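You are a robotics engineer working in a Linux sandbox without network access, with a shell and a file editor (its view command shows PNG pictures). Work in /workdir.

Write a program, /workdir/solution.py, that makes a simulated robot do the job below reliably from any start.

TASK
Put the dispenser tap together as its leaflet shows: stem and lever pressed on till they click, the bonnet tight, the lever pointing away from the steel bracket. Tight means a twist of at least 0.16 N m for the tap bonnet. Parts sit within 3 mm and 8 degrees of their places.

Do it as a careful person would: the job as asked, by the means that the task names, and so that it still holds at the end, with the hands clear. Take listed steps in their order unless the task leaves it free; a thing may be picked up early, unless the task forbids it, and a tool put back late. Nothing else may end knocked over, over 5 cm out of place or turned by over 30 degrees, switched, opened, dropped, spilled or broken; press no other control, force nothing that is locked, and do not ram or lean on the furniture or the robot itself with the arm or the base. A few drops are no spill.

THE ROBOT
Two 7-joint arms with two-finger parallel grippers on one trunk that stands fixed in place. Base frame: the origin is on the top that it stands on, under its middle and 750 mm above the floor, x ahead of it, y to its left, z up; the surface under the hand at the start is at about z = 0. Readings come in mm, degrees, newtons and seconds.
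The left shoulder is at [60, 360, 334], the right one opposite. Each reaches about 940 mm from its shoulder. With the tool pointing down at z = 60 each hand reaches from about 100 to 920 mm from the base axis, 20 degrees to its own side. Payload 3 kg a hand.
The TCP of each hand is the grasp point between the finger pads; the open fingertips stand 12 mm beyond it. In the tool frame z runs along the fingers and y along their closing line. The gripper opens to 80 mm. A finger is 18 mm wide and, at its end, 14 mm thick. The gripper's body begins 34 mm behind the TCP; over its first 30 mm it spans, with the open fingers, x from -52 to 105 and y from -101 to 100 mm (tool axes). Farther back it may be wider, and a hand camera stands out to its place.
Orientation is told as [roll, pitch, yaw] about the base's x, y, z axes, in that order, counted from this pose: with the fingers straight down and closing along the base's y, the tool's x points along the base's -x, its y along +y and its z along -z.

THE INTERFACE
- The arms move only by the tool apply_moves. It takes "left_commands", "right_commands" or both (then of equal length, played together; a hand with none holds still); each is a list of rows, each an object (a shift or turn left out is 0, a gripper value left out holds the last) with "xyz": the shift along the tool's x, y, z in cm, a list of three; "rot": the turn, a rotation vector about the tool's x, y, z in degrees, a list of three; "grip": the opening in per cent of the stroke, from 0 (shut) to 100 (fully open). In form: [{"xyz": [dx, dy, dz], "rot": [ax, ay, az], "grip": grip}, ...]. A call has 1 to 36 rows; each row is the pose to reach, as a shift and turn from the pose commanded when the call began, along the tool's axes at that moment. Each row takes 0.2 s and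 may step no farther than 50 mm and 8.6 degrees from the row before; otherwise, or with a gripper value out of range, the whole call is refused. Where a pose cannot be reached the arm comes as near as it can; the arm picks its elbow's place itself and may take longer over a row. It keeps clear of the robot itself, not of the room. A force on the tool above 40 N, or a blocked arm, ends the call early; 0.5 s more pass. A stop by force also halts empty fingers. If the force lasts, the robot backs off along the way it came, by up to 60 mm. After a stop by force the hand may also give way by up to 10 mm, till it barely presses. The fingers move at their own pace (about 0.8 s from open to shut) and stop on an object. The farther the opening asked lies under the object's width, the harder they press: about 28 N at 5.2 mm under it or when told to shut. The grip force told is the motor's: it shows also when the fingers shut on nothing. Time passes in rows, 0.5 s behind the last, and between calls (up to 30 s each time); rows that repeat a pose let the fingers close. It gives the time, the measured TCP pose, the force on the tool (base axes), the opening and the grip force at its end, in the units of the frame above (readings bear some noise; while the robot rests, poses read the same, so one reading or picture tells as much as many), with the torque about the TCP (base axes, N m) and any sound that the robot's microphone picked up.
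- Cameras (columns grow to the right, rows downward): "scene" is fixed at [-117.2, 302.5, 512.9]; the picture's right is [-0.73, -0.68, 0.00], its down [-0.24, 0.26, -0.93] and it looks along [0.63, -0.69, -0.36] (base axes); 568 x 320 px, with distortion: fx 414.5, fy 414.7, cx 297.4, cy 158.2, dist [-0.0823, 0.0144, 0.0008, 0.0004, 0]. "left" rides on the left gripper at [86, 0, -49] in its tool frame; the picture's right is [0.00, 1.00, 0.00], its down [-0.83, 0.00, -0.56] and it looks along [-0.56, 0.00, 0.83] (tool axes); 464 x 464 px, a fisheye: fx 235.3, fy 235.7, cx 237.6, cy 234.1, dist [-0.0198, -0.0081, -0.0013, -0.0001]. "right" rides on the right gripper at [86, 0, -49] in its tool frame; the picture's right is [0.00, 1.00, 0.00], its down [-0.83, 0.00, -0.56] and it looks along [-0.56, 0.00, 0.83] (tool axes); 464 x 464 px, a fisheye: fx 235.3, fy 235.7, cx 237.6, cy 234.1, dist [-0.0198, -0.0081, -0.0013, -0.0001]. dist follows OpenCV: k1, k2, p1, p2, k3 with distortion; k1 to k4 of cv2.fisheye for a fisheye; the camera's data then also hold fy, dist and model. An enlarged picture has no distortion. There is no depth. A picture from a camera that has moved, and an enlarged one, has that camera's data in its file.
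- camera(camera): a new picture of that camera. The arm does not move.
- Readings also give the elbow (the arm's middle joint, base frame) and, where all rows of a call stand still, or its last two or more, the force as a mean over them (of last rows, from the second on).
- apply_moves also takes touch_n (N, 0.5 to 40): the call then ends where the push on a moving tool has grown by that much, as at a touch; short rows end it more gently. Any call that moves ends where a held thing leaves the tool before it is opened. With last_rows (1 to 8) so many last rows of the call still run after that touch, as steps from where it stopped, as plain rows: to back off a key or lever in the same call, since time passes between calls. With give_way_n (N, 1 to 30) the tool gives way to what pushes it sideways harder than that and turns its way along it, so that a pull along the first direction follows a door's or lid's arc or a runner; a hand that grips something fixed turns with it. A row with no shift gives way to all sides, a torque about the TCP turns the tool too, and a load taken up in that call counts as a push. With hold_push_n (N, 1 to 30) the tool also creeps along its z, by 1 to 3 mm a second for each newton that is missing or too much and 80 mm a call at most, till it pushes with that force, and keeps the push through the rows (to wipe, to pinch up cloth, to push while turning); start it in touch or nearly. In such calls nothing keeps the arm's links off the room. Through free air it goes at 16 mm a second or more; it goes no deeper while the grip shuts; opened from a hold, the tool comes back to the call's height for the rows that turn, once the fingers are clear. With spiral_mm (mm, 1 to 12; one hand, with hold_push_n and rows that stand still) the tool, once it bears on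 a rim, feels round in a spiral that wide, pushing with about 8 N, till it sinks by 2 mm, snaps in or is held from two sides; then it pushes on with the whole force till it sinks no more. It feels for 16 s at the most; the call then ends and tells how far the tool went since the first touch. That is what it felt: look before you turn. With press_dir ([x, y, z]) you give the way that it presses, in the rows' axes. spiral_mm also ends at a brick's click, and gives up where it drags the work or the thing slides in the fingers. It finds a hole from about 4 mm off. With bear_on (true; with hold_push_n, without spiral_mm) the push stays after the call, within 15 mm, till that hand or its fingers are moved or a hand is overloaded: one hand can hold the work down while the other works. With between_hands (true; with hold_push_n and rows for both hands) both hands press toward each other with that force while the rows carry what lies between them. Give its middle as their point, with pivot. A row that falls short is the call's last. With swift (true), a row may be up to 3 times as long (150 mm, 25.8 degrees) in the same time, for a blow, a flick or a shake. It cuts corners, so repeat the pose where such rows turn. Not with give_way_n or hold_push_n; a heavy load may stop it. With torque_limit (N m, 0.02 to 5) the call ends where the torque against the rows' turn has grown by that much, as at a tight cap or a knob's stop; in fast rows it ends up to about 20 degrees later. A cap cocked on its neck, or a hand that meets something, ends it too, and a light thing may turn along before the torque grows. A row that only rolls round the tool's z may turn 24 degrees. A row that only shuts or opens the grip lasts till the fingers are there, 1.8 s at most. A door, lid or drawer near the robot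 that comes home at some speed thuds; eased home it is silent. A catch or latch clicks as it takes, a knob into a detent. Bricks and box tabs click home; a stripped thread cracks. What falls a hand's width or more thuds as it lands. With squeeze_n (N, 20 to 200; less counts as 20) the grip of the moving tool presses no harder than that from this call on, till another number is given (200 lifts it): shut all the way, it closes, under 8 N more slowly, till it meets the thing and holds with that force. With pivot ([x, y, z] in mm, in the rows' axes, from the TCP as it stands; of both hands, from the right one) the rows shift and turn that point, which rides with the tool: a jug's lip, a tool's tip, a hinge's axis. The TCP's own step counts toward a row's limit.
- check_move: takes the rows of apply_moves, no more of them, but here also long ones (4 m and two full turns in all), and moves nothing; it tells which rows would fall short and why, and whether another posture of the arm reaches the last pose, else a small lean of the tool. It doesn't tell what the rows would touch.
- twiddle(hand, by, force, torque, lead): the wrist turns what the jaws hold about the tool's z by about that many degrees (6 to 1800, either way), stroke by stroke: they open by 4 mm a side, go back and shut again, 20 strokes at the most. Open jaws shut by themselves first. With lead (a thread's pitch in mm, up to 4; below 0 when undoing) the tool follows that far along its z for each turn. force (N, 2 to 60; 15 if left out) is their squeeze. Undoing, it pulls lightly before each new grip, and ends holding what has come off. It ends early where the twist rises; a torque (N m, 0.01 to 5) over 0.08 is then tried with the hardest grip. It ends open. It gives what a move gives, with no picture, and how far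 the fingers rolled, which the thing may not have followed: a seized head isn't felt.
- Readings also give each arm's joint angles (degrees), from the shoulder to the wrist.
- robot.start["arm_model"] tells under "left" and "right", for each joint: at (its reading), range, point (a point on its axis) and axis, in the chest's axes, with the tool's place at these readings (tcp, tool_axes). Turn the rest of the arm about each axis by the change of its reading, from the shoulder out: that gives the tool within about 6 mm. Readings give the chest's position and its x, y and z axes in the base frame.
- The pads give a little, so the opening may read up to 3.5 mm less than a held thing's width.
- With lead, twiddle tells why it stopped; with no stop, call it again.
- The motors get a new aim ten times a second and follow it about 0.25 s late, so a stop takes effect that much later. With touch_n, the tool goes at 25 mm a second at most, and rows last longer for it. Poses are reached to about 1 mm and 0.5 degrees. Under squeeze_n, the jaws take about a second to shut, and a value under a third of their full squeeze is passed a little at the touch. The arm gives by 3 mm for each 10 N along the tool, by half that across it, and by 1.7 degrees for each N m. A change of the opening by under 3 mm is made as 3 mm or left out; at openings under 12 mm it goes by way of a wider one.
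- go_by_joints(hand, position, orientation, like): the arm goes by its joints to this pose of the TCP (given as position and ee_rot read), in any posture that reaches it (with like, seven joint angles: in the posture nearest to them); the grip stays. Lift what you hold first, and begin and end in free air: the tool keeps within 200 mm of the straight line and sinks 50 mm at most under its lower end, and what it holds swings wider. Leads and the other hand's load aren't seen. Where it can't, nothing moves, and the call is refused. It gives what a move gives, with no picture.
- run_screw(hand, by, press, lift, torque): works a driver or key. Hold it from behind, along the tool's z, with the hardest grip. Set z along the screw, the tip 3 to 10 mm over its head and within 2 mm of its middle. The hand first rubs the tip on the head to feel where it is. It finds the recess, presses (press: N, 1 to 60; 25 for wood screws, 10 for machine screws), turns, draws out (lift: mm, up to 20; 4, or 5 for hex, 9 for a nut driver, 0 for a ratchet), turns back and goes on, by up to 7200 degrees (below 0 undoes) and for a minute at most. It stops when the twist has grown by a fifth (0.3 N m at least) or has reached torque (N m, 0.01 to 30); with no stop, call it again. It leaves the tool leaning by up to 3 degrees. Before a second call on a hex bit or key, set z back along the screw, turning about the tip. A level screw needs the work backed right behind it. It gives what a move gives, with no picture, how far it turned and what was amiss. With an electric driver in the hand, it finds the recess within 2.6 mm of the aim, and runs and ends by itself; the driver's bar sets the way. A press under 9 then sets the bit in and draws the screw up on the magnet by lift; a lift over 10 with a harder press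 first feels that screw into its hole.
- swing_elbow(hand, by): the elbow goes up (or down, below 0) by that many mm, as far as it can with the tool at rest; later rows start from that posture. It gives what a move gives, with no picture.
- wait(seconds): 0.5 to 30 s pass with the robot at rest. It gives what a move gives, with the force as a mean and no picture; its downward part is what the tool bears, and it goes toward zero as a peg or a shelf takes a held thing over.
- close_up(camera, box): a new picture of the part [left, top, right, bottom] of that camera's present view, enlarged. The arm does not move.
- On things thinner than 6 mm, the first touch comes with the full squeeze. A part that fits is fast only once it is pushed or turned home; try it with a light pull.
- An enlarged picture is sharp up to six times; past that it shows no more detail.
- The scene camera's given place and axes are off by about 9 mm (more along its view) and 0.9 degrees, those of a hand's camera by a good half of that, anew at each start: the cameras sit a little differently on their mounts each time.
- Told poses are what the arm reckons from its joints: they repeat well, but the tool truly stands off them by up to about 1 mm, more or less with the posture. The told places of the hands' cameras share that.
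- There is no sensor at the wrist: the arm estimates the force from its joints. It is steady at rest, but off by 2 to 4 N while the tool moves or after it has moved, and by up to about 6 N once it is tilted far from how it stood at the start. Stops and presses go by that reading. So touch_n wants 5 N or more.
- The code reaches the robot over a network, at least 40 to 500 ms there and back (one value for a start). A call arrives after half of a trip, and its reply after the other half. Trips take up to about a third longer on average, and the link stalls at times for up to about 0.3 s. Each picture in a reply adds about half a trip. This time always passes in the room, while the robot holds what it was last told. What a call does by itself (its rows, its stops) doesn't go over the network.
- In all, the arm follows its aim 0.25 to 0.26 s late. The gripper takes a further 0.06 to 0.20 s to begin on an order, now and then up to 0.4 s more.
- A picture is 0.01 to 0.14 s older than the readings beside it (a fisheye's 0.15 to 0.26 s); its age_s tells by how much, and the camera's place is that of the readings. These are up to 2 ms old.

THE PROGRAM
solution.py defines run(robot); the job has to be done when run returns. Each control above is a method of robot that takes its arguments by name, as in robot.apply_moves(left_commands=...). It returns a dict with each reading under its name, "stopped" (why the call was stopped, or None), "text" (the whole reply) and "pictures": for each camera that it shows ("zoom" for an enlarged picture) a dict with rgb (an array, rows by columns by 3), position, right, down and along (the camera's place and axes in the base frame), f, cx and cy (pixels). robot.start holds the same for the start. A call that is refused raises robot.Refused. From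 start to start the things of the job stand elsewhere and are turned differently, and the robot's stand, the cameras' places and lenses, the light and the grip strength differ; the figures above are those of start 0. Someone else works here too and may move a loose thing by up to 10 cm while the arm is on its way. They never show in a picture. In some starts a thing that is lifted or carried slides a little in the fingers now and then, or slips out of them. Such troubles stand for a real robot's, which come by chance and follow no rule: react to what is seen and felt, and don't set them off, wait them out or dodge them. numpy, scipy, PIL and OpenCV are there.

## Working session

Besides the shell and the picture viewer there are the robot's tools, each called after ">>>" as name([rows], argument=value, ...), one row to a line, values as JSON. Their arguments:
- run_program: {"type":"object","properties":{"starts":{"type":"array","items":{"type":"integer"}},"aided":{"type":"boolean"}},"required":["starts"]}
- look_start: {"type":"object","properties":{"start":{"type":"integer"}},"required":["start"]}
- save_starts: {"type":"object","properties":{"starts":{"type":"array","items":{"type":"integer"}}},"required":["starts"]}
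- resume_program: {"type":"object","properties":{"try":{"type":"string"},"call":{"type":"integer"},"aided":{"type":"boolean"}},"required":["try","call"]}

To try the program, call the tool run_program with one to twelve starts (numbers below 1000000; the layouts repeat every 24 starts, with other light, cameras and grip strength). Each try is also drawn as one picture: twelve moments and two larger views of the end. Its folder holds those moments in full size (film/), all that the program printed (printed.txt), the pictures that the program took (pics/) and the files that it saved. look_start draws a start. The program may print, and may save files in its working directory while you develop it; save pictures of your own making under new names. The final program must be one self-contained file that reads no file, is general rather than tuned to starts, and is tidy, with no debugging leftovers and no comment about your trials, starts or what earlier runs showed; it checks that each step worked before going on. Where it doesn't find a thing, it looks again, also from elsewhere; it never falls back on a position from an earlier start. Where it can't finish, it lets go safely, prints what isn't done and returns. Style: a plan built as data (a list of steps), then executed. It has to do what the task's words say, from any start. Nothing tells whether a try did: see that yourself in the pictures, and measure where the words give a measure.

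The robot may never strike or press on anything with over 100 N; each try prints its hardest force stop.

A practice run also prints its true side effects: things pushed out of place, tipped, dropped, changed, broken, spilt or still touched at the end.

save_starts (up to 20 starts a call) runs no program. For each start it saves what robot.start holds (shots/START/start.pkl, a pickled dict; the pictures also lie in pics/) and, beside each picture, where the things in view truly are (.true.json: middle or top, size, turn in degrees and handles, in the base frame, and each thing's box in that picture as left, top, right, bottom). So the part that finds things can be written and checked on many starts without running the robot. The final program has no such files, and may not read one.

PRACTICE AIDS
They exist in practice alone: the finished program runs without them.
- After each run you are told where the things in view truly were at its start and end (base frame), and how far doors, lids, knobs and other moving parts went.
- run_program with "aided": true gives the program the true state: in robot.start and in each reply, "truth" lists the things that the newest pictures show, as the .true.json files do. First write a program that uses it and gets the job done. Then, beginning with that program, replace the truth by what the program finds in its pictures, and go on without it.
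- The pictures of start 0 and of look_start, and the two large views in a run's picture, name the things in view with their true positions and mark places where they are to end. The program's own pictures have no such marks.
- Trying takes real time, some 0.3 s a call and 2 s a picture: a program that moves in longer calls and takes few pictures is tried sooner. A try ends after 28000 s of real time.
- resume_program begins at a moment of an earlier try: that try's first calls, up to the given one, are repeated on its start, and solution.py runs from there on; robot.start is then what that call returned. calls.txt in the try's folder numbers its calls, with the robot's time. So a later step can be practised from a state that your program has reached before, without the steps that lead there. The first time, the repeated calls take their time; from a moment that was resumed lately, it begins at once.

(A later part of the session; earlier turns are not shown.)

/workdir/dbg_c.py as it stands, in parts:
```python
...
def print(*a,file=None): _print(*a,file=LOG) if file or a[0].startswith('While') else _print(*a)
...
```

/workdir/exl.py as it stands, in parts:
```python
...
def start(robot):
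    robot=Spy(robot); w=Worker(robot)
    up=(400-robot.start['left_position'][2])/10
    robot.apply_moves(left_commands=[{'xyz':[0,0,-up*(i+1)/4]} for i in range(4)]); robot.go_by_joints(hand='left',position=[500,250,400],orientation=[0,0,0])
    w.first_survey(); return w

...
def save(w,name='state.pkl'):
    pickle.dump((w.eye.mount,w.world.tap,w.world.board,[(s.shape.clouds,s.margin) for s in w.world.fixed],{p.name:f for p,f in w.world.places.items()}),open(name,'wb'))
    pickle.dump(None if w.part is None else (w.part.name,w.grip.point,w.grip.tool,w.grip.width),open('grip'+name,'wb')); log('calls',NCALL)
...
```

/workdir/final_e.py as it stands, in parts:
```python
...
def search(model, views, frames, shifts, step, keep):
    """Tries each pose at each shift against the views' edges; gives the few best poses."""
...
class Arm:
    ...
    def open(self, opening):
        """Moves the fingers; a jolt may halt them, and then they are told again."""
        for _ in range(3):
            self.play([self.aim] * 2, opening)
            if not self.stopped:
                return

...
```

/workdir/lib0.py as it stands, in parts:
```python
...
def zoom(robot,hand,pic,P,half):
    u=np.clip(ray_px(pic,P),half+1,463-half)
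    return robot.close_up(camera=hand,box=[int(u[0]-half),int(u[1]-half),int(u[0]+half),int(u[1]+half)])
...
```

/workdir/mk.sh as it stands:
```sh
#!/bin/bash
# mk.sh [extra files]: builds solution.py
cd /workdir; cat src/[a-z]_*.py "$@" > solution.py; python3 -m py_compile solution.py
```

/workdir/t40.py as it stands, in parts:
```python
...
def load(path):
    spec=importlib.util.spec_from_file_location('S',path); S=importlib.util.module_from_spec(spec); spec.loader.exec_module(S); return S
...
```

```bash
cd /workdir && cat > mz.py <<'EOF'
import sys,glob,json,numpy as np
from PIL import Image, ImageDraw
rows=[]
for a in sys.argv[1:]:
    r,lo,hi=a.split(':'); fs=sorted(glob.glob('runs/%s/pics/*zoom.json'%r),key=lambda f:int(f.split('/')[-1].split('_')[0]))
    for f in fs:
        n=int(f.split('/')[-1].split('_')[0]); j=json.load(open(f))
        if int(lo)<=n<=int(hi) and j['position'][2]<230: rows.append((r[-3:],n,f,j))
W=220; C=8; m=Image.new('RGB',(C*W,(len(rows)+C-1)//C*W))
for k,(r,n,f,j) in enumerate(rows):
    im=np.array(Image.open(f[:-4]+'png').convert('RGB').resize((W,W),Image.LANCZOS)).astype(float)
    im=Image.fromarray((255*np.clip(im/np.percentile(im,99.5),0,1)**0.7).astype('uint8'))
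    ImageDraw.Draw(im).text((3,3),'%s %d %s'%(r,n,np.round(j['position']).astype(int).tolist()),fill=(255,0,255)); m.paste(im,(k%C*W,k//C*W))
m.save('v/m2.png'); print(len(rows))
EOF
python3 mz.py 073_start256:392:700 073_start252:460:700 073_start248:430:700; ls runs/073_start256/pics | tail -3
```

```text
42
575_zoom.png
602_zoom.json
602_zoom.png
```

View /workdir/v/m2.png

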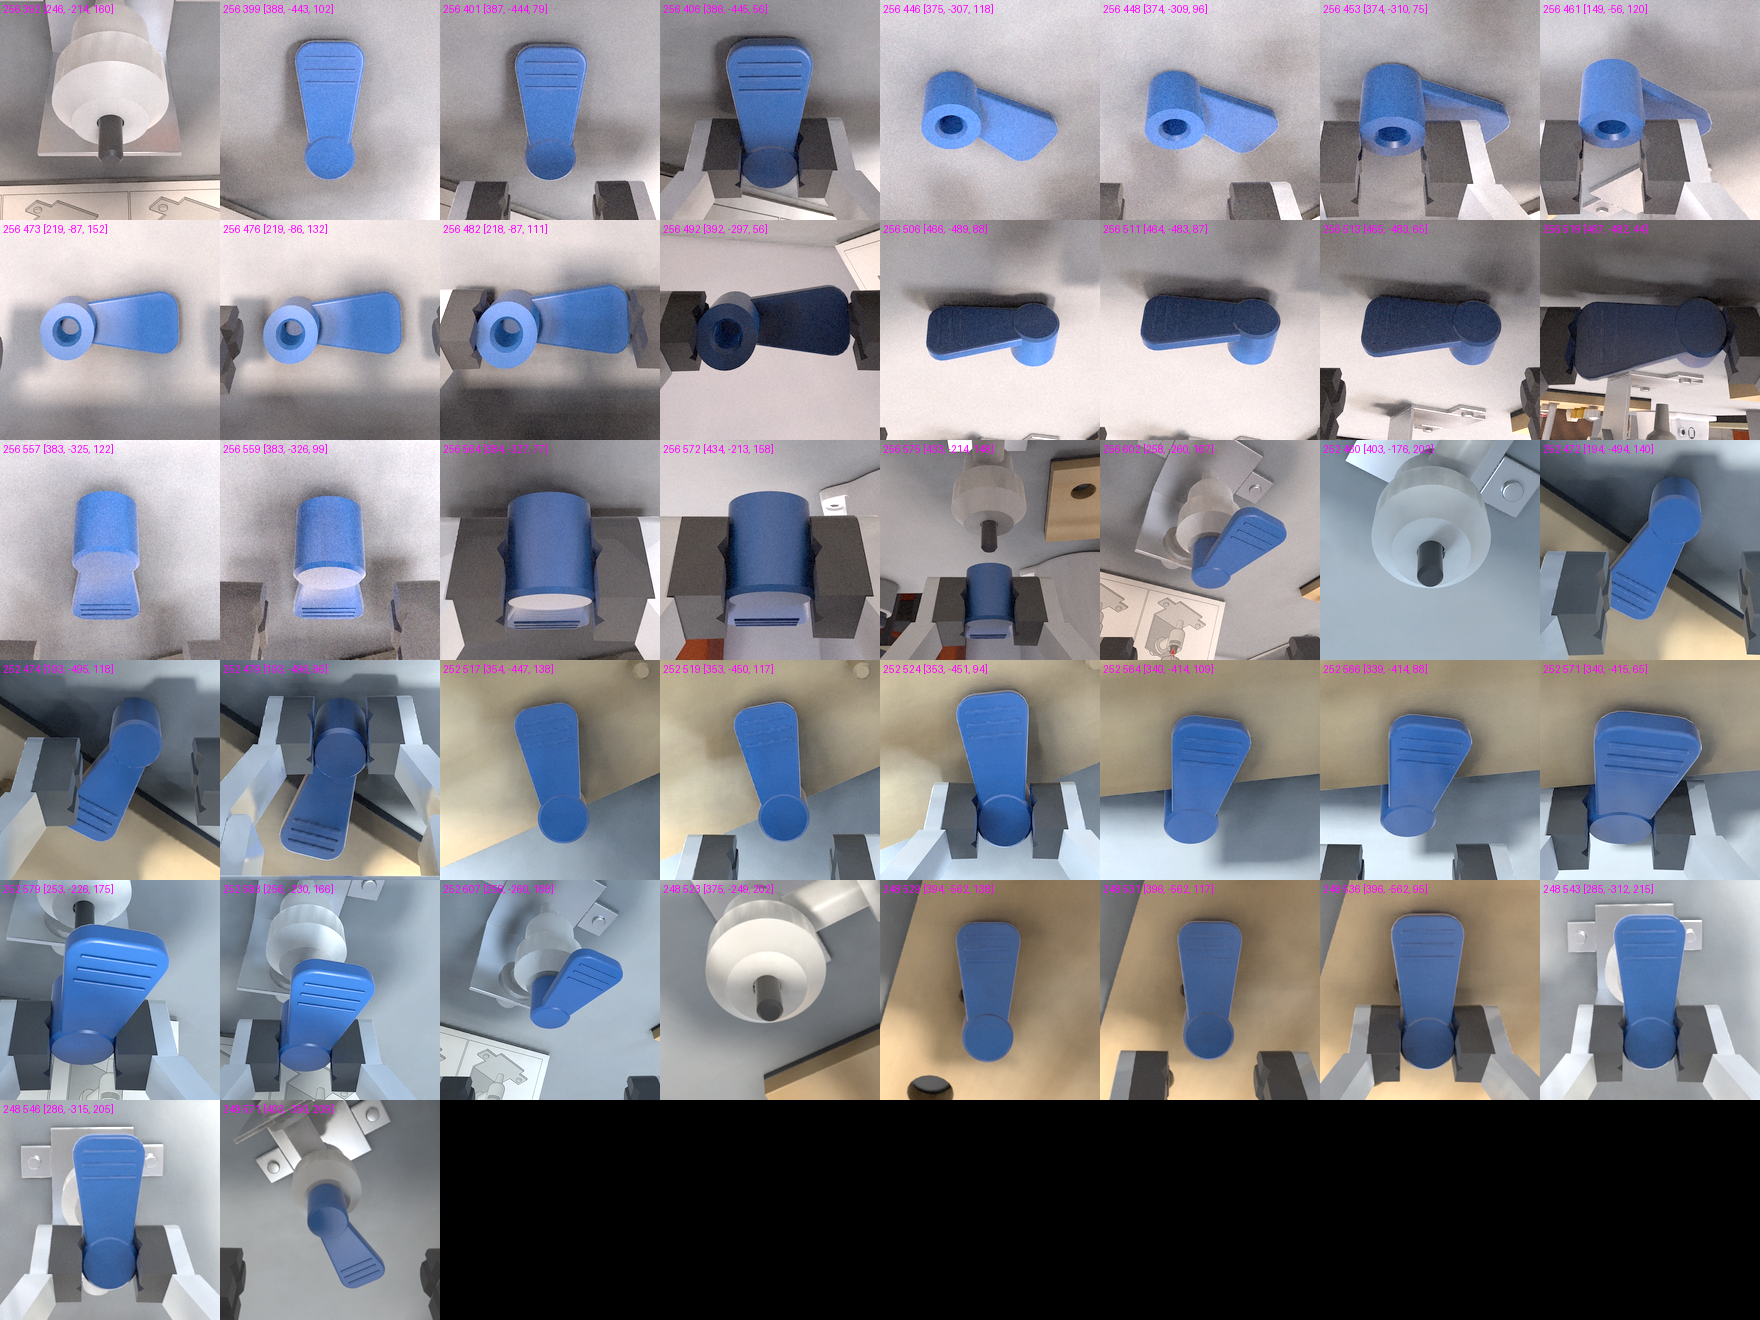

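```bash
cd /workdir && python3 - <<'EOF'
import glob
for r,lo,hi in (('073_start256',370,500),('073_start252',455,545)):
    L=[l.split() for l in open('runs/%s/calls.txt'%r)]
    print(r,' '.join('%s:%s(%.0f)'%(l[0],l[3][:2],float(l[1])) for l in L if lo<=int(l[0])<=hi))
EOF
cat > solution.py <<'EOF'
def run(robot):
    print("\n".join(l for l in robot.start["text"].splitlines() if not l.strip().startswith(("left", "chest")))[:900])
EOF
```

```text
073_start256 370:go(451) 371:go(453) 372:ca(453) 373:cl(453) 374:cl(453) 375:cl(453) 376:cl(454) 377:cl(454) 378:cl(454) 379:go(456) 380:go(458) 381:ca(458) 382:cl(458) 383:cl(458) 384:cl(458) 385:cl(458) 386:cl(458) 387:cl(458) 388:go(460) 389:go(462) 390:ca(462) 391:cl(462) 392:cl(462) 393:cl(462) 394:cl(462) 395:cl(462) 396:cl(462) 397:ap(494) 398:go(496) 399:go(498) 400:ap(499) 401:cl(499) 402:ap(504) 403:cl(504) 404:ap(505) 405:ap(507) 406:ap(508) 407:ap(509) 408:cl(509) 409:ap(512) 410:go(516) 411:go(519) 412:go(520) 413:go(522) 414:ap(523) 415:cl(523) 416:ap(525) 417:ap(526) 418:ap(528) 419:ap(529) 420:ap(530) 421:ap(532) 422:ap(542) 423:go(544) 424:go(546) 425:go(547) 426:ap(548) 427:cl(548) 428:ap(553) 429:cl(553) 430:ap(554) 431:ap(556) 432:ap(557) 433:ap(558) 434:ap(560) 435:cl(560) 436:ap(563) 437:go(567) 438:go(569) 439:go(571) 440:go(573) 441:go(574) 442:go(576) 443:go(577) 444:ap(578) 445:cl(578) 446:ap(580) 447:ap(582) 448:ap(583) 449:ap(584) 450:ap(586) 451:ap(588) 452:ap(590) 453:go(591) 454:go(593) 455:go(595) 456:go(596) 457:ap(597) 458:cl(597) 459:ap(602) 460:go(604) 461:go(605) 462:ap(606) 463:cl(606) 464:ap(608) 465:cl(608) 466:ap(610) 467:ap(611) 468:ap(612) 469:ap(614) 470:cl(614) 471:ap(617) 472:go(619) 473:go(621) 474:go(623) 475:go(624) 476:ap(626) 477:go(628) 478:ca(628) 479:cl(628) 480:cl(628) 481:cl(629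) 482:cl(629) 483:cl(629) 484:cl(629) 485:go(631) 486:ca(631) 487:cl(631) 488:cl(631) 489:cl(631) 490:cl(631) 491:cl(631) 492:cl(631) 493:go(633) 494:go(635) 495:ca(635) 496:cl(635) 497:cl(635) 498:cl(635) 499:cl(635) 500:cl(635)
073_start252 455:cl(592) 456:go(594) 457:go(596) 458:ca(596) 459:cl(596) 460:cl(596) 461:cl(596) 462:cl(596) 463:cl(597) 464:cl(597) 465:ap(603) 466:go(604) 467:go(606) 468:go(607) 469:go(610) 470:ap(611) 471:cl(611) 472:ap(616) 473:cl(616) 474:ap(618) 475:ap(619) 476:ap(621) 477:ap(622) 478:cl(622) 479:ap(624) 480:ap(626) 481:ap(628) 482:go(630) 483:go(632) 484:go(634) 485:ca(634) 486:cl(634) 487:cl(634) 488:cl(634) 489:cl(634) 490:cl(634) 491:cl(635) 492:go(636) 493:ca(637) 494:cl(637) 495:cl(637) 496:cl(637) 497:cl(637) 498:cl(637) 499:cl(638) 500:go(639) 501:go(641) 502:ca(641) 503:cl(641) 504:cl(641) 505:cl(641) 506:cl(642) 507:cl(642) 508:cl(642) 509:ap(674) 510:go(676) 511:go(677) 512:go(679) 513:go(681) 514:go(682) 515:ap(683) 516:cl(683) 517:ap(689) 518:cl(689) 519:ap(691) 520:ap(693) 521:ap(694) 522:ap(695) 523:cl(695) 524:ap(698) 525:go(700) 526:go(702) 527:go(704) 528:go(705) 529:go(707) 530:ap(708) 531:cl(708) 532:ap(710) 533:ap(711) 534:cl(711) 535:ap(713) 536:ap(714) 537:ap(715) 538:ap(716) 539:ap(717) 540:ap(718) 541:ap(719) 542:ap(720) 543:ap(721) 544:ap(722) 545:ap(723)
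```

```bash
cd /workdir && python3 - <<'EOF'
import glob
for r,lo,hi in (('073_start256',350,372),('073_start252',420,445)):
    L=[l.split() for l in open('runs/%s/calls.txt'%r)]
    print(r,' '.join('%s:%s(%.1f)'%(l[0],l[3][:2],float(l[1])) for l in L if lo<=int(l[0])<=hi))
EOF
```

```text
073_start256 350:cl(423.9) 351:ap(425.6) 352:go(427.1) 353:go(428.6) 354:go(430.1) 355:ap(431.1) 356:cl(431.2) 357:ap(432.8) 358:cl(432.9) 359:ap(434.7) 360:ap(436.1) 361:ap(437.2) 362:ap(438.6) 363:cl(438.7) 364:ap(441.9) 365:go(443.7) 366:ap(445.4) 367:go(446.5) 368:go(448.0) 369:go(449.5) 370:go(451.3) 371:go(453.0) 372:ca(453.1)
073_start252 420:go(555.5) 421:go(557.3) 422:go(559.2) 423:go(561.0) 424:go(562.8) 425:go(564.5) 426:ap(565.5) 427:cl(565.7) 428:ap(567.3) 429:cl(567.4) 430:ap(569.3) 431:ap(570.7) 432:ap(571.9) 433:ap(573.1) 434:cl(573.2) 435:ap(576.5) 436:go(579.2) 437:ap(581.0) 438:go(583.8) 439:go(586.4) 440:ca(586.5) 441:cl(586.7) 442:cl(586.8) 443:cl(587.0) 444:cl(587.1) 445:cl(587.3)
```

>>> resume_program(try="073_start256", call=475)

```text
start 256: the program ran to its end; ended at 624 s after 0 calls; force stops 2, the hardest at 40 N; side effects: none; picture: runs/075_start256/film.png
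truly, at the start (base frame, mm): seal cup middle [279.0, -174.0, 10.0], turned 60.0 degrees; tap spring middle [449.0, -449.0, 6.0], turned 170.0 degrees; valve stem middle [401.0, -292.0, 6.0], turned -19.0 degrees; tap bonnet middle [209.0, -291.0, 24.0], turned -17.0 degrees; blue tap lever middle [442.0, -391.0, 6.0], turned -46.0 degrees; mill spindle middle [403.0, 5.0, 68.0], turned -90.0 degrees; tap parts board middle [254.0, -356.0, 13.0], turned -82.0 degrees; spring collar middle [403.0, 59.0, 18.0], turned -90.0 degrees; domed nut middle [346.0, 2.0, 23.0], turned -90.0 degrees; dispenser tap leaflet middle [616.0, -295.0, 133.0], turned -87.0 degrees; thumb nut middle [346.0, 56.0, 21.0], turned -90.0 degrees; mill spring middle [403.0, 113.0, 20.0], turned -90.0 degrees; crank knob middle [290.0, 30.0, 29.0], turned -90.0 degrees; thumb nut middle [346.0, 109.0, 21.0], turned -90.0 degrees; mill parts board middle [348.0, 85.0, 11.0], turned -90.0 degrees; grind ring middle [406.0, 167.0, 21.0], turned -90.0 degrees
truly, at the end (base frame, mm): seal cup middle [339.0, -215.0, 56.0], turned 7.0 degrees; tap spring middle [340.0, -214.0, 74.0], turned 136.0 degrees; valve stem middle [339.0, -215.0, 77.0], turned -76.0 degrees; tap bonnet middle [338.0, -215.0, 73.0], turned 110.0 degrees; blue tap lever middle [441.0, -348.0, 9.0], turned -90.0 degrees; tap parts board middle [254.0, -356.0, 13.0], turned -82.0 degrees; dispenser tap leaflet middle [616.0, -295.0, 133.0], turned -87.0 degrees; hand mill leaflet middle [642.0, 330.0, 133.0], turned -90.0 degrees; mill case middle [333.0, 300.0, 69.0], turned -90.0 degrees; grind ring middle [406.0, 167.0, 21.0], turned -90.0 degrees; mill spindle middle [403.0, 5.0, 68.0], turned -90.0 degrees; domed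 nut middle [346.0, 2.0, 23.0], turned -90.0 degrees; mill spring middle [403.0, 113.0, 20.0], turned -90.0 degrees; cone burr middle [342.0, 165.0, 23.0], turned -90.0 degrees; thumb nut middle [346.0, 109.0, 21.0], turned -90.0 degrees; spring collar middle [403.0, 59.0, 18.0], turned -90.0 degrees
clock: 623.8
right_position: [430.3, -393.8, 64.9]
right_ee_rot: [0.4, 45.1, 84.9]
right_wrist_force: [3.1, 0.7, 0.8]
right_torque: [0.0, 0.22, -0.28]
right_opening: 0.0
right_grip_force: 29.0
right_joint angles: [46.7, 19.4, -35.8, 149.1, -50.9, 42.4, -27.2]
right_elbow: [211.0, -271.1, 609.8]
stops so far: 2, the hardest at 40 N
```

>>> resume_program(try="073_start256", call=365)

```text
start 256: the program ran to its end; ended at 444 s after 0 calls; force stops 0; side effects: none; picture: runs/076_start256/film.png
truly, at the start (base frame, mm): seal cup middle [279.0, -174.0, 10.0], turned 60.0 degrees; tap spring middle [449.0, -449.0, 6.0], turned 170.0 degrees; valve stem middle [401.0, -292.0, 6.0], turned -19.0 degrees; tap bonnet middle [209.0, -291.0, 24.0], turned -17.0 degrees; blue tap lever middle [442.0, -391.0, 6.0], turned -46.0 degrees; mill spindle middle [403.0, 5.0, 68.0], turned -90.0 degrees; tap parts board middle [254.0, -356.0, 13.0], turned -82.0 degrees; spring collar middle [403.0, 59.0, 18.0], turned -90.0 degrees; domed nut middle [346.0, 2.0, 23.0], turned -90.0 degrees; dispenser tap leaflet middle [616.0, -295.0, 133.0], turned -87.0 degrees; thumb nut middle [346.0, 56.0, 21.0], turned -90.0 degrees; mill spring middle [403.0, 113.0, 20.0], turned -90.0 degrees; crank knob middle [290.0, 30.0, 29.0], turned -90.0 degrees; thumb nut middle [346.0, 109.0, 21.0], turned -90.0 degrees; mill parts board middle [348.0, 85.0, 11.0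], turned -90.0 degrees; grind ring middle [406.0, 167.0, 21.0], turned -90.0 degrees
truly, at the end (base frame, mm): seal cup middle [339.0, -215.0, 56.0], turned 7.0 degrees; tap spring middle [340.0, -214.0, 74.0], turned 136.0 degrees; valve stem middle [339.0, -215.0, 77.0], turned -76.0 degrees; tap bonnet middle [338.0, -215.0, 73.0], turned 110.0 degrees; blue tap lever middle [441.0, -348.0, 9.0], turned -90.0 degrees; dispenser tap leaflet middle [616.0, -295.0, 133.0], turned -87.0 degrees; tap parts board middle [254.0, -356.0, 13.0], turned -82.0 degrees; hand mill leaflet middle [642.0, 330.0, 133.0], turned -90.0 degrees; mill spindle middle [403.0, 5.0, 68.0], turned -90.0 degrees; domed nut middle [346.0, 2.0, 23.0], turned -90.0 degrees; mill case middle [333.0, 300.0, 69.0], turned -90.0 degrees; grind ring middle [406.0, 167.0, 21.0], turned -90.0 degrees; mill spring middle [403.0, 113.0, 20.0], turned -90.0 degrees; cone burr middle [342.0, 165.0, 23.0], turned -90.0 degrees; crank knob middle [290.0, 30.0, 29.0], turned -90.0 degrees; spring collar middle [403.0, 59.0, 18.0], turned -90.0 degrees
clock: 443.6
right_position: [438.5, -366.2, 69.5]
right_ee_rot: [7.1, -0.4, 23.4]
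right_wrist_force: [2.9, 1.0, 1.1]
right_torque: [-0.27, 0.27, 0.07]
right_opening: 0.0
right_grip_force: 30.5
right_joint angles: [52.0, 14.5, -47.0, 154.4, 46.2, 24.5, -61.5]
right_elbow: [190.0, -292.1, 625.8]
stopped (right hand): the held thing left the tool; the commanded pose is now the measured one
```

>>> resume_program(try="073_start252", call=436)

```text
start 252: the program ran to its end; ended at 573 s after 0 calls; force stops 2, the hardest at 40 N; side effects: none; picture: runs/077_start252/film.png
truly, at the start (base frame, mm): seal cup middle [405.0, -179.0, 10.0], turned -180.0 degrees; tap spring middle [231.0, -212.0, 6.0], turned 132.0 degrees; valve stem middle [490.0, -363.0, 6.0], turned -100.0 degrees; tap bonnet middle [402.0, -428.0, 19.0], turned 159.0 degrees; blue tap lever middle [262.0, -459.0, 10.0], turned 97.0 degrees; tap parts board middle [331.0, -433.0, 13.0], turned -89.0 degrees; mill spindle middle [403.0, 5.0, 68.0], turned -90.0 degrees; spring collar middle [403.0, 59.0, 18.0], turned -90.0 degrees; domed nut middle [346.0, 2.0, 23.0], turned -90.0 degrees; mill spring middle [403.0, 113.0, 20.0], turned -90.0 degrees; dispenser tap leaflet middle [636.0, -307.0, 133.0], turned -91.0 degrees; thumb nut middle [346.0, 56.0, 21.0], turned -90.0 degrees; thumb nut middle [346.0, 109.0, 21.0], turned -90.0 degrees; grind ring middle [406.0, 167.0, 21.0], turned -90.0 degrees; crank knob middle [290.0, 30.0, 29.0], turned -90.0 degrees; mill parts board middle [348.0, 85.0, 11.0], turned -90.0 degrees
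truly, at the end (base frame, mm): seal cup middle [338.0, -214.0, 56.0], turned 156.0 degrees; tap spring middle [338.0, -214.0, 74.0], turned -169.0 degrees; valve stem middle [338.0, -214.0, 77.0], turned -59.0 degrees; tap bonnet middle [338.0, -215.0, 73.0], turned -115.0 degrees; blue tap lever middle [258.0, -457.0, 10.0], turned 135.0 degrees; tap parts board middle [331.0, -433.0, 13.0], turned -89.0 degrees; hand mill leaflet middle [642.0, 330.0, 133.0], turned -90.0 degrees; dispenser tap leaflet middle [636.0, -307.0, 133.0], turned -91.0 degrees; mill case middle [333.0, 300.0, 69.0], turned -90.0 degrees; grind ring middle [406.0, 167.0, 21.0], turned -90.0 degrees; mill spring middle [403.0, 113.0, 20.0], turned -90.0 degrees; cone burr middle [342.0, 165.0, 23.0], turned -90.0 degrees; domed nut middle [346.0, 2.0, 23.0], turned -90.0 degrees; mill spindle middle [403.0, 5.0, 68.0], turned -90.0 degrees; thumb nut middle [346.0, 109.0, 21.0], turned -90.0 degrees; spring collar middle [403.0, 59.0, 18.0], turned -90.0 degrees
clock: 572.6
right_position: [282.5, -417.6, 69.3]
right_ee_rot: [-12.0, 6.9, 0.0]
right_wrist_force: [-0.2, -0.4, -0.1]
right_torque: [-0.01, -0.12, -0.07]
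right_opening: 0.0
right_grip_force: 18.8
right_joint angles: [-6.2, 16.4, 14.8, 155.0, 138.9, -23.2, -132.5]
right_elbow: [227.0, -357.0, 614.9]
stops so far: 2, the hardest at 40 N
```

>>> resume_program(try="073_start256", call=433)

```text
start 256: the program ran to its end; ended at 558 s after 0 calls; force stops 1, the hardest at 40 N; side effects: none; picture: runs/078_start256/film.png
truly, at the start (base frame, mm): seal cup middle [279.0, -174.0, 10.0], turned 60.0 degrees; tap spring middle [449.0, -449.0, 6.0], turned 170.0 degrees; valve stem middle [401.0, -292.0, 6.0], turned -19.0 degrees; tap bonnet middle [209.0, -291.0, 24.0], turned -17.0 degrees; blue tap lever middle [442.0, -391.0, 6.0], turned -46.0 degrees; mill spindle middle [403.0, 5.0, 68.0], turned -90.0 degrees; tap parts board middle [254.0, -356.0, 13.0], turned -82.0 degrees; spring collar middle [403.0, 59.0, 18.0], turned -90.0 degrees; domed nut middle [346.0, 2.0, 23.0], turned -90.0 degrees; dispenser tap leaflet middle [616.0, -295.0, 133.0], turned -87.0 degrees; thumb nut middle [346.0, 56.0, 21.0], turned -90.0 degrees; mill spring middle [403.0, 113.0, 20.0], turned -90.0 degrees; crank knob middle [290.0, 30.0, 29.0], turned -90.0 degrees; thumb nut middle [346.0, 109.0, 21.0], turned -90.0 degrees; mill parts board middle [348.0, 85.0, 11.0], turned -90.0 degrees; grind ring middle [406.0, 167.0, 21.0], turned -90.0 degrees
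truly, at the end (base frame, mm): valve stem middle [339.0, -215.0, 77.0], turned -76.0 degrees; tap bonnet middle [338.0, -215.0, 73.0], turned 110.0 degrees; blue tap lever middle [375.0, -298.0, 6.0], turned -44.0 degrees; crank knob middle [290.0, 30.0, 29.0], turned -90.0 degrees; domed nut middle [346.0, 2.0, 23.0], turned -90.0 degrees; thumb nut middle [346.0, 56.0, 21.0], turned -90.0 degrees; mill spindle middle [403.0, 5.0, 68.0], turned -90.0 degrees; mill parts board middle [348.0, 85.0, 11.0], turned -90.0 degrees; tap parts board middle [254.0, -356.0, 13.0], turned -82.0 degrees; mill crank middle [288.0, 131.0, 25.0], turned -90.0 degrees; spring collar middle [403.0, 59.0, 18.0], turned -90.0 degrees; thumb nut middle [346.0, 109.0, 21.0], turned -90.0 degrees; mill spring middle [403.0, 113.0, 20.0], turned -90.0 degrees; cone burr middle [342.0, 165.0, 23.0], turned -90.0 degrees; grind ring middle [406.0, 167.0, 21.0], turned -90.0 degrees; hand mill leaflet middle [642.0, 330.0, 133.0], turned -90.0 degrees
clock: 558.3
right_position: [218.5, -113.1, 14.9]
right_ee_rot: [0.0, 45.0, -90.0]
right_wrist_force: [1.8, 3.0, 2.5]
right_torque: [-0.23, -0.02, 0.26]
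right_opening: 59.1
right_grip_force: 0.1
right_joint angles: [-15.0, 30.3, 46.7, 162.3, 140.3, 30.5, -27.4]
right_elbow: [277.0, -356.1, 577.8]
right joints allow a turn about the tool's z of: [190.0, -200.0]
stops so far: 1, the hardest at 40 N
```

>>> resume_program(try="073_start252", call=60)

```text
start 252: the program ran to its end; ended at 75 s after 0 calls; force stops 0; side effects: tap seal is still touched; picture: runs/079_start252/film.png
truly, at the start (base frame, mm): seal cup middle [405.0, -179.0, 10.0], turned -180.0 degrees; tap spring middle [231.0, -212.0, 6.0], turned 132.0 degrees; valve stem middle [490.0, -363.0, 6.0], turned -100.0 degrees; tap bonnet middle [402.0, -428.0, 19.0], turned 159.0 degrees; blue tap lever middle [262.0, -459.0, 10.0], turned 97.0 degrees; tap parts board middle [331.0, -433.0, 13.0], turned -89.0 degrees; mill spindle middle [403.0, 5.0, 68.0], turned -90.0 degrees; spring collar middle [403.0, 59.0, 18.0], turned -90.0 degrees; domed nut middle [346.0, 2.0, 23.0], turned -90.0 degrees; mill spring middle [403.0, 113.0, 20.0], turned -90.0 degrees; dispenser tap leaflet middle [636.0, -307.0, 133.0], turned -91.0 degrees; thumb nut middle [346.0, 56.0, 21.0], turned -90.0 degrees; thumb nut middle [346.0, 109.0, 21.0], turned -90.0 degrees; grind ring middle [406.0, 167.0, 21.0], turned -90.0 degrees; crank knob middle [290.0, 30.0, 29.0], turned -90.0 degrees; mill parts board middle [348.0, 85.0, 11.0], turned -90.0 degrees
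truly, at the end (base frame, mm): seal cup middle [338.0, -214.0, 78.0], turned 165.0 degrees; tap spring middle [231.0, -212.0, 6.0], turned 132.0 degrees; valve stem middle [490.0, -363.0, 6.0], turned -100.0 degrees; tap bonnet middle [402.0, -428.0, 19.0], turned 159.0 degrees; blue tap lever middle [262.0, -459.0, 10.0], turned 97.0 degrees; domed nut middle [346.0, 2.0, 23.0], turned -90.0 degrees; mill spindle middle [403.0, 5.0, 68.0], turned -90.0 degrees; tap parts board middle [331.0, -433.0, 13.0], turned -89.0 degrees; crank knob middle [290.0, 30.0, 29.0], turned -90.0 degrees; thumb nut middle [346.0, 56.0, 21.0], turned -90.0 degrees; spring collar middle [403.0, 59.0, 18.0], turned -90.0 degrees; dispenser tap leaflet middle [636.0, -307.0, 133.0], turned -91.0 degrees; mill parts board middle [348.0, 85.0, 11.0], turned -90.0 degrees; thumb nut middle [346.0, 109.0, 21.0], turned -90.0 degrees; mill spring middle [403.0, 113.0, 20.0], turned -90.0 degrees; mill crank middle [288.0, 131.0, 25.0], turned -90.0 degrees
clock: 74.6
right_position: [343.1, -214.3, 90.5]
right_ee_rot: [-0.3, 30.0, -0.1]
right_wrist_force: [0.5, -0.5, -0.1]
right_torque: [-0.09, -0.09, 0.14]
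right_opening: 15.8
right_grip_force: 6.1
right_joint angles: [87.8, 15.4, -62.2, 150.3, 30.1, 56.0, -1.4]
right_elbow: [138.0, -242.0, 628.9]
right joints allow a turn about the tool's z of: [140.0, -210.0]
```

```bash
cd /workdir && cp final_e.py solution.py && python3 - <<'EOF'
import glob,re
for f in sorted(glob.glob('runs/0*_start*/log.txt')):
    if int(f[5:8])<44: continue
    pick=''
    for l in open(f):
        if l.startswith(('PICK','LAY_DOWN','FEEL_IN','PRESS','LET_GO','STEP')): pick=' '.join(l.split()[:3])+(' rough' if ' rough ' in l else '')+(' w'+l.split(' w ')[1].split()[0] if l.startswith('PICK') and ' w ' in l else '')
        if 'passed its limit' in l: print(f[5:17],pick,'|',' '.join(l.split()[2:5]),re.search(r'\[.*?\]',l)[0],re.search(r'op [\d.]+ \d+',l)[0])
EOF
```

```text
044_start134 FEEL_IN call 123 | ap 2 [ [ 338.7 -213.3   82.2] op 35.4 28
050_start153 LAY_DOWN call 87 | ap 3 tou=7 [ 437.1 -583.6   14.2] op 5.5 45
072_start239 PICK seal cup w19.8 | ap 2 [ [ 219.8 -122.    25.9] op 12.2 32
```

```bash
cd /workdir && ./mk.sh dbg.py && echo ok
```

```text
ok
```

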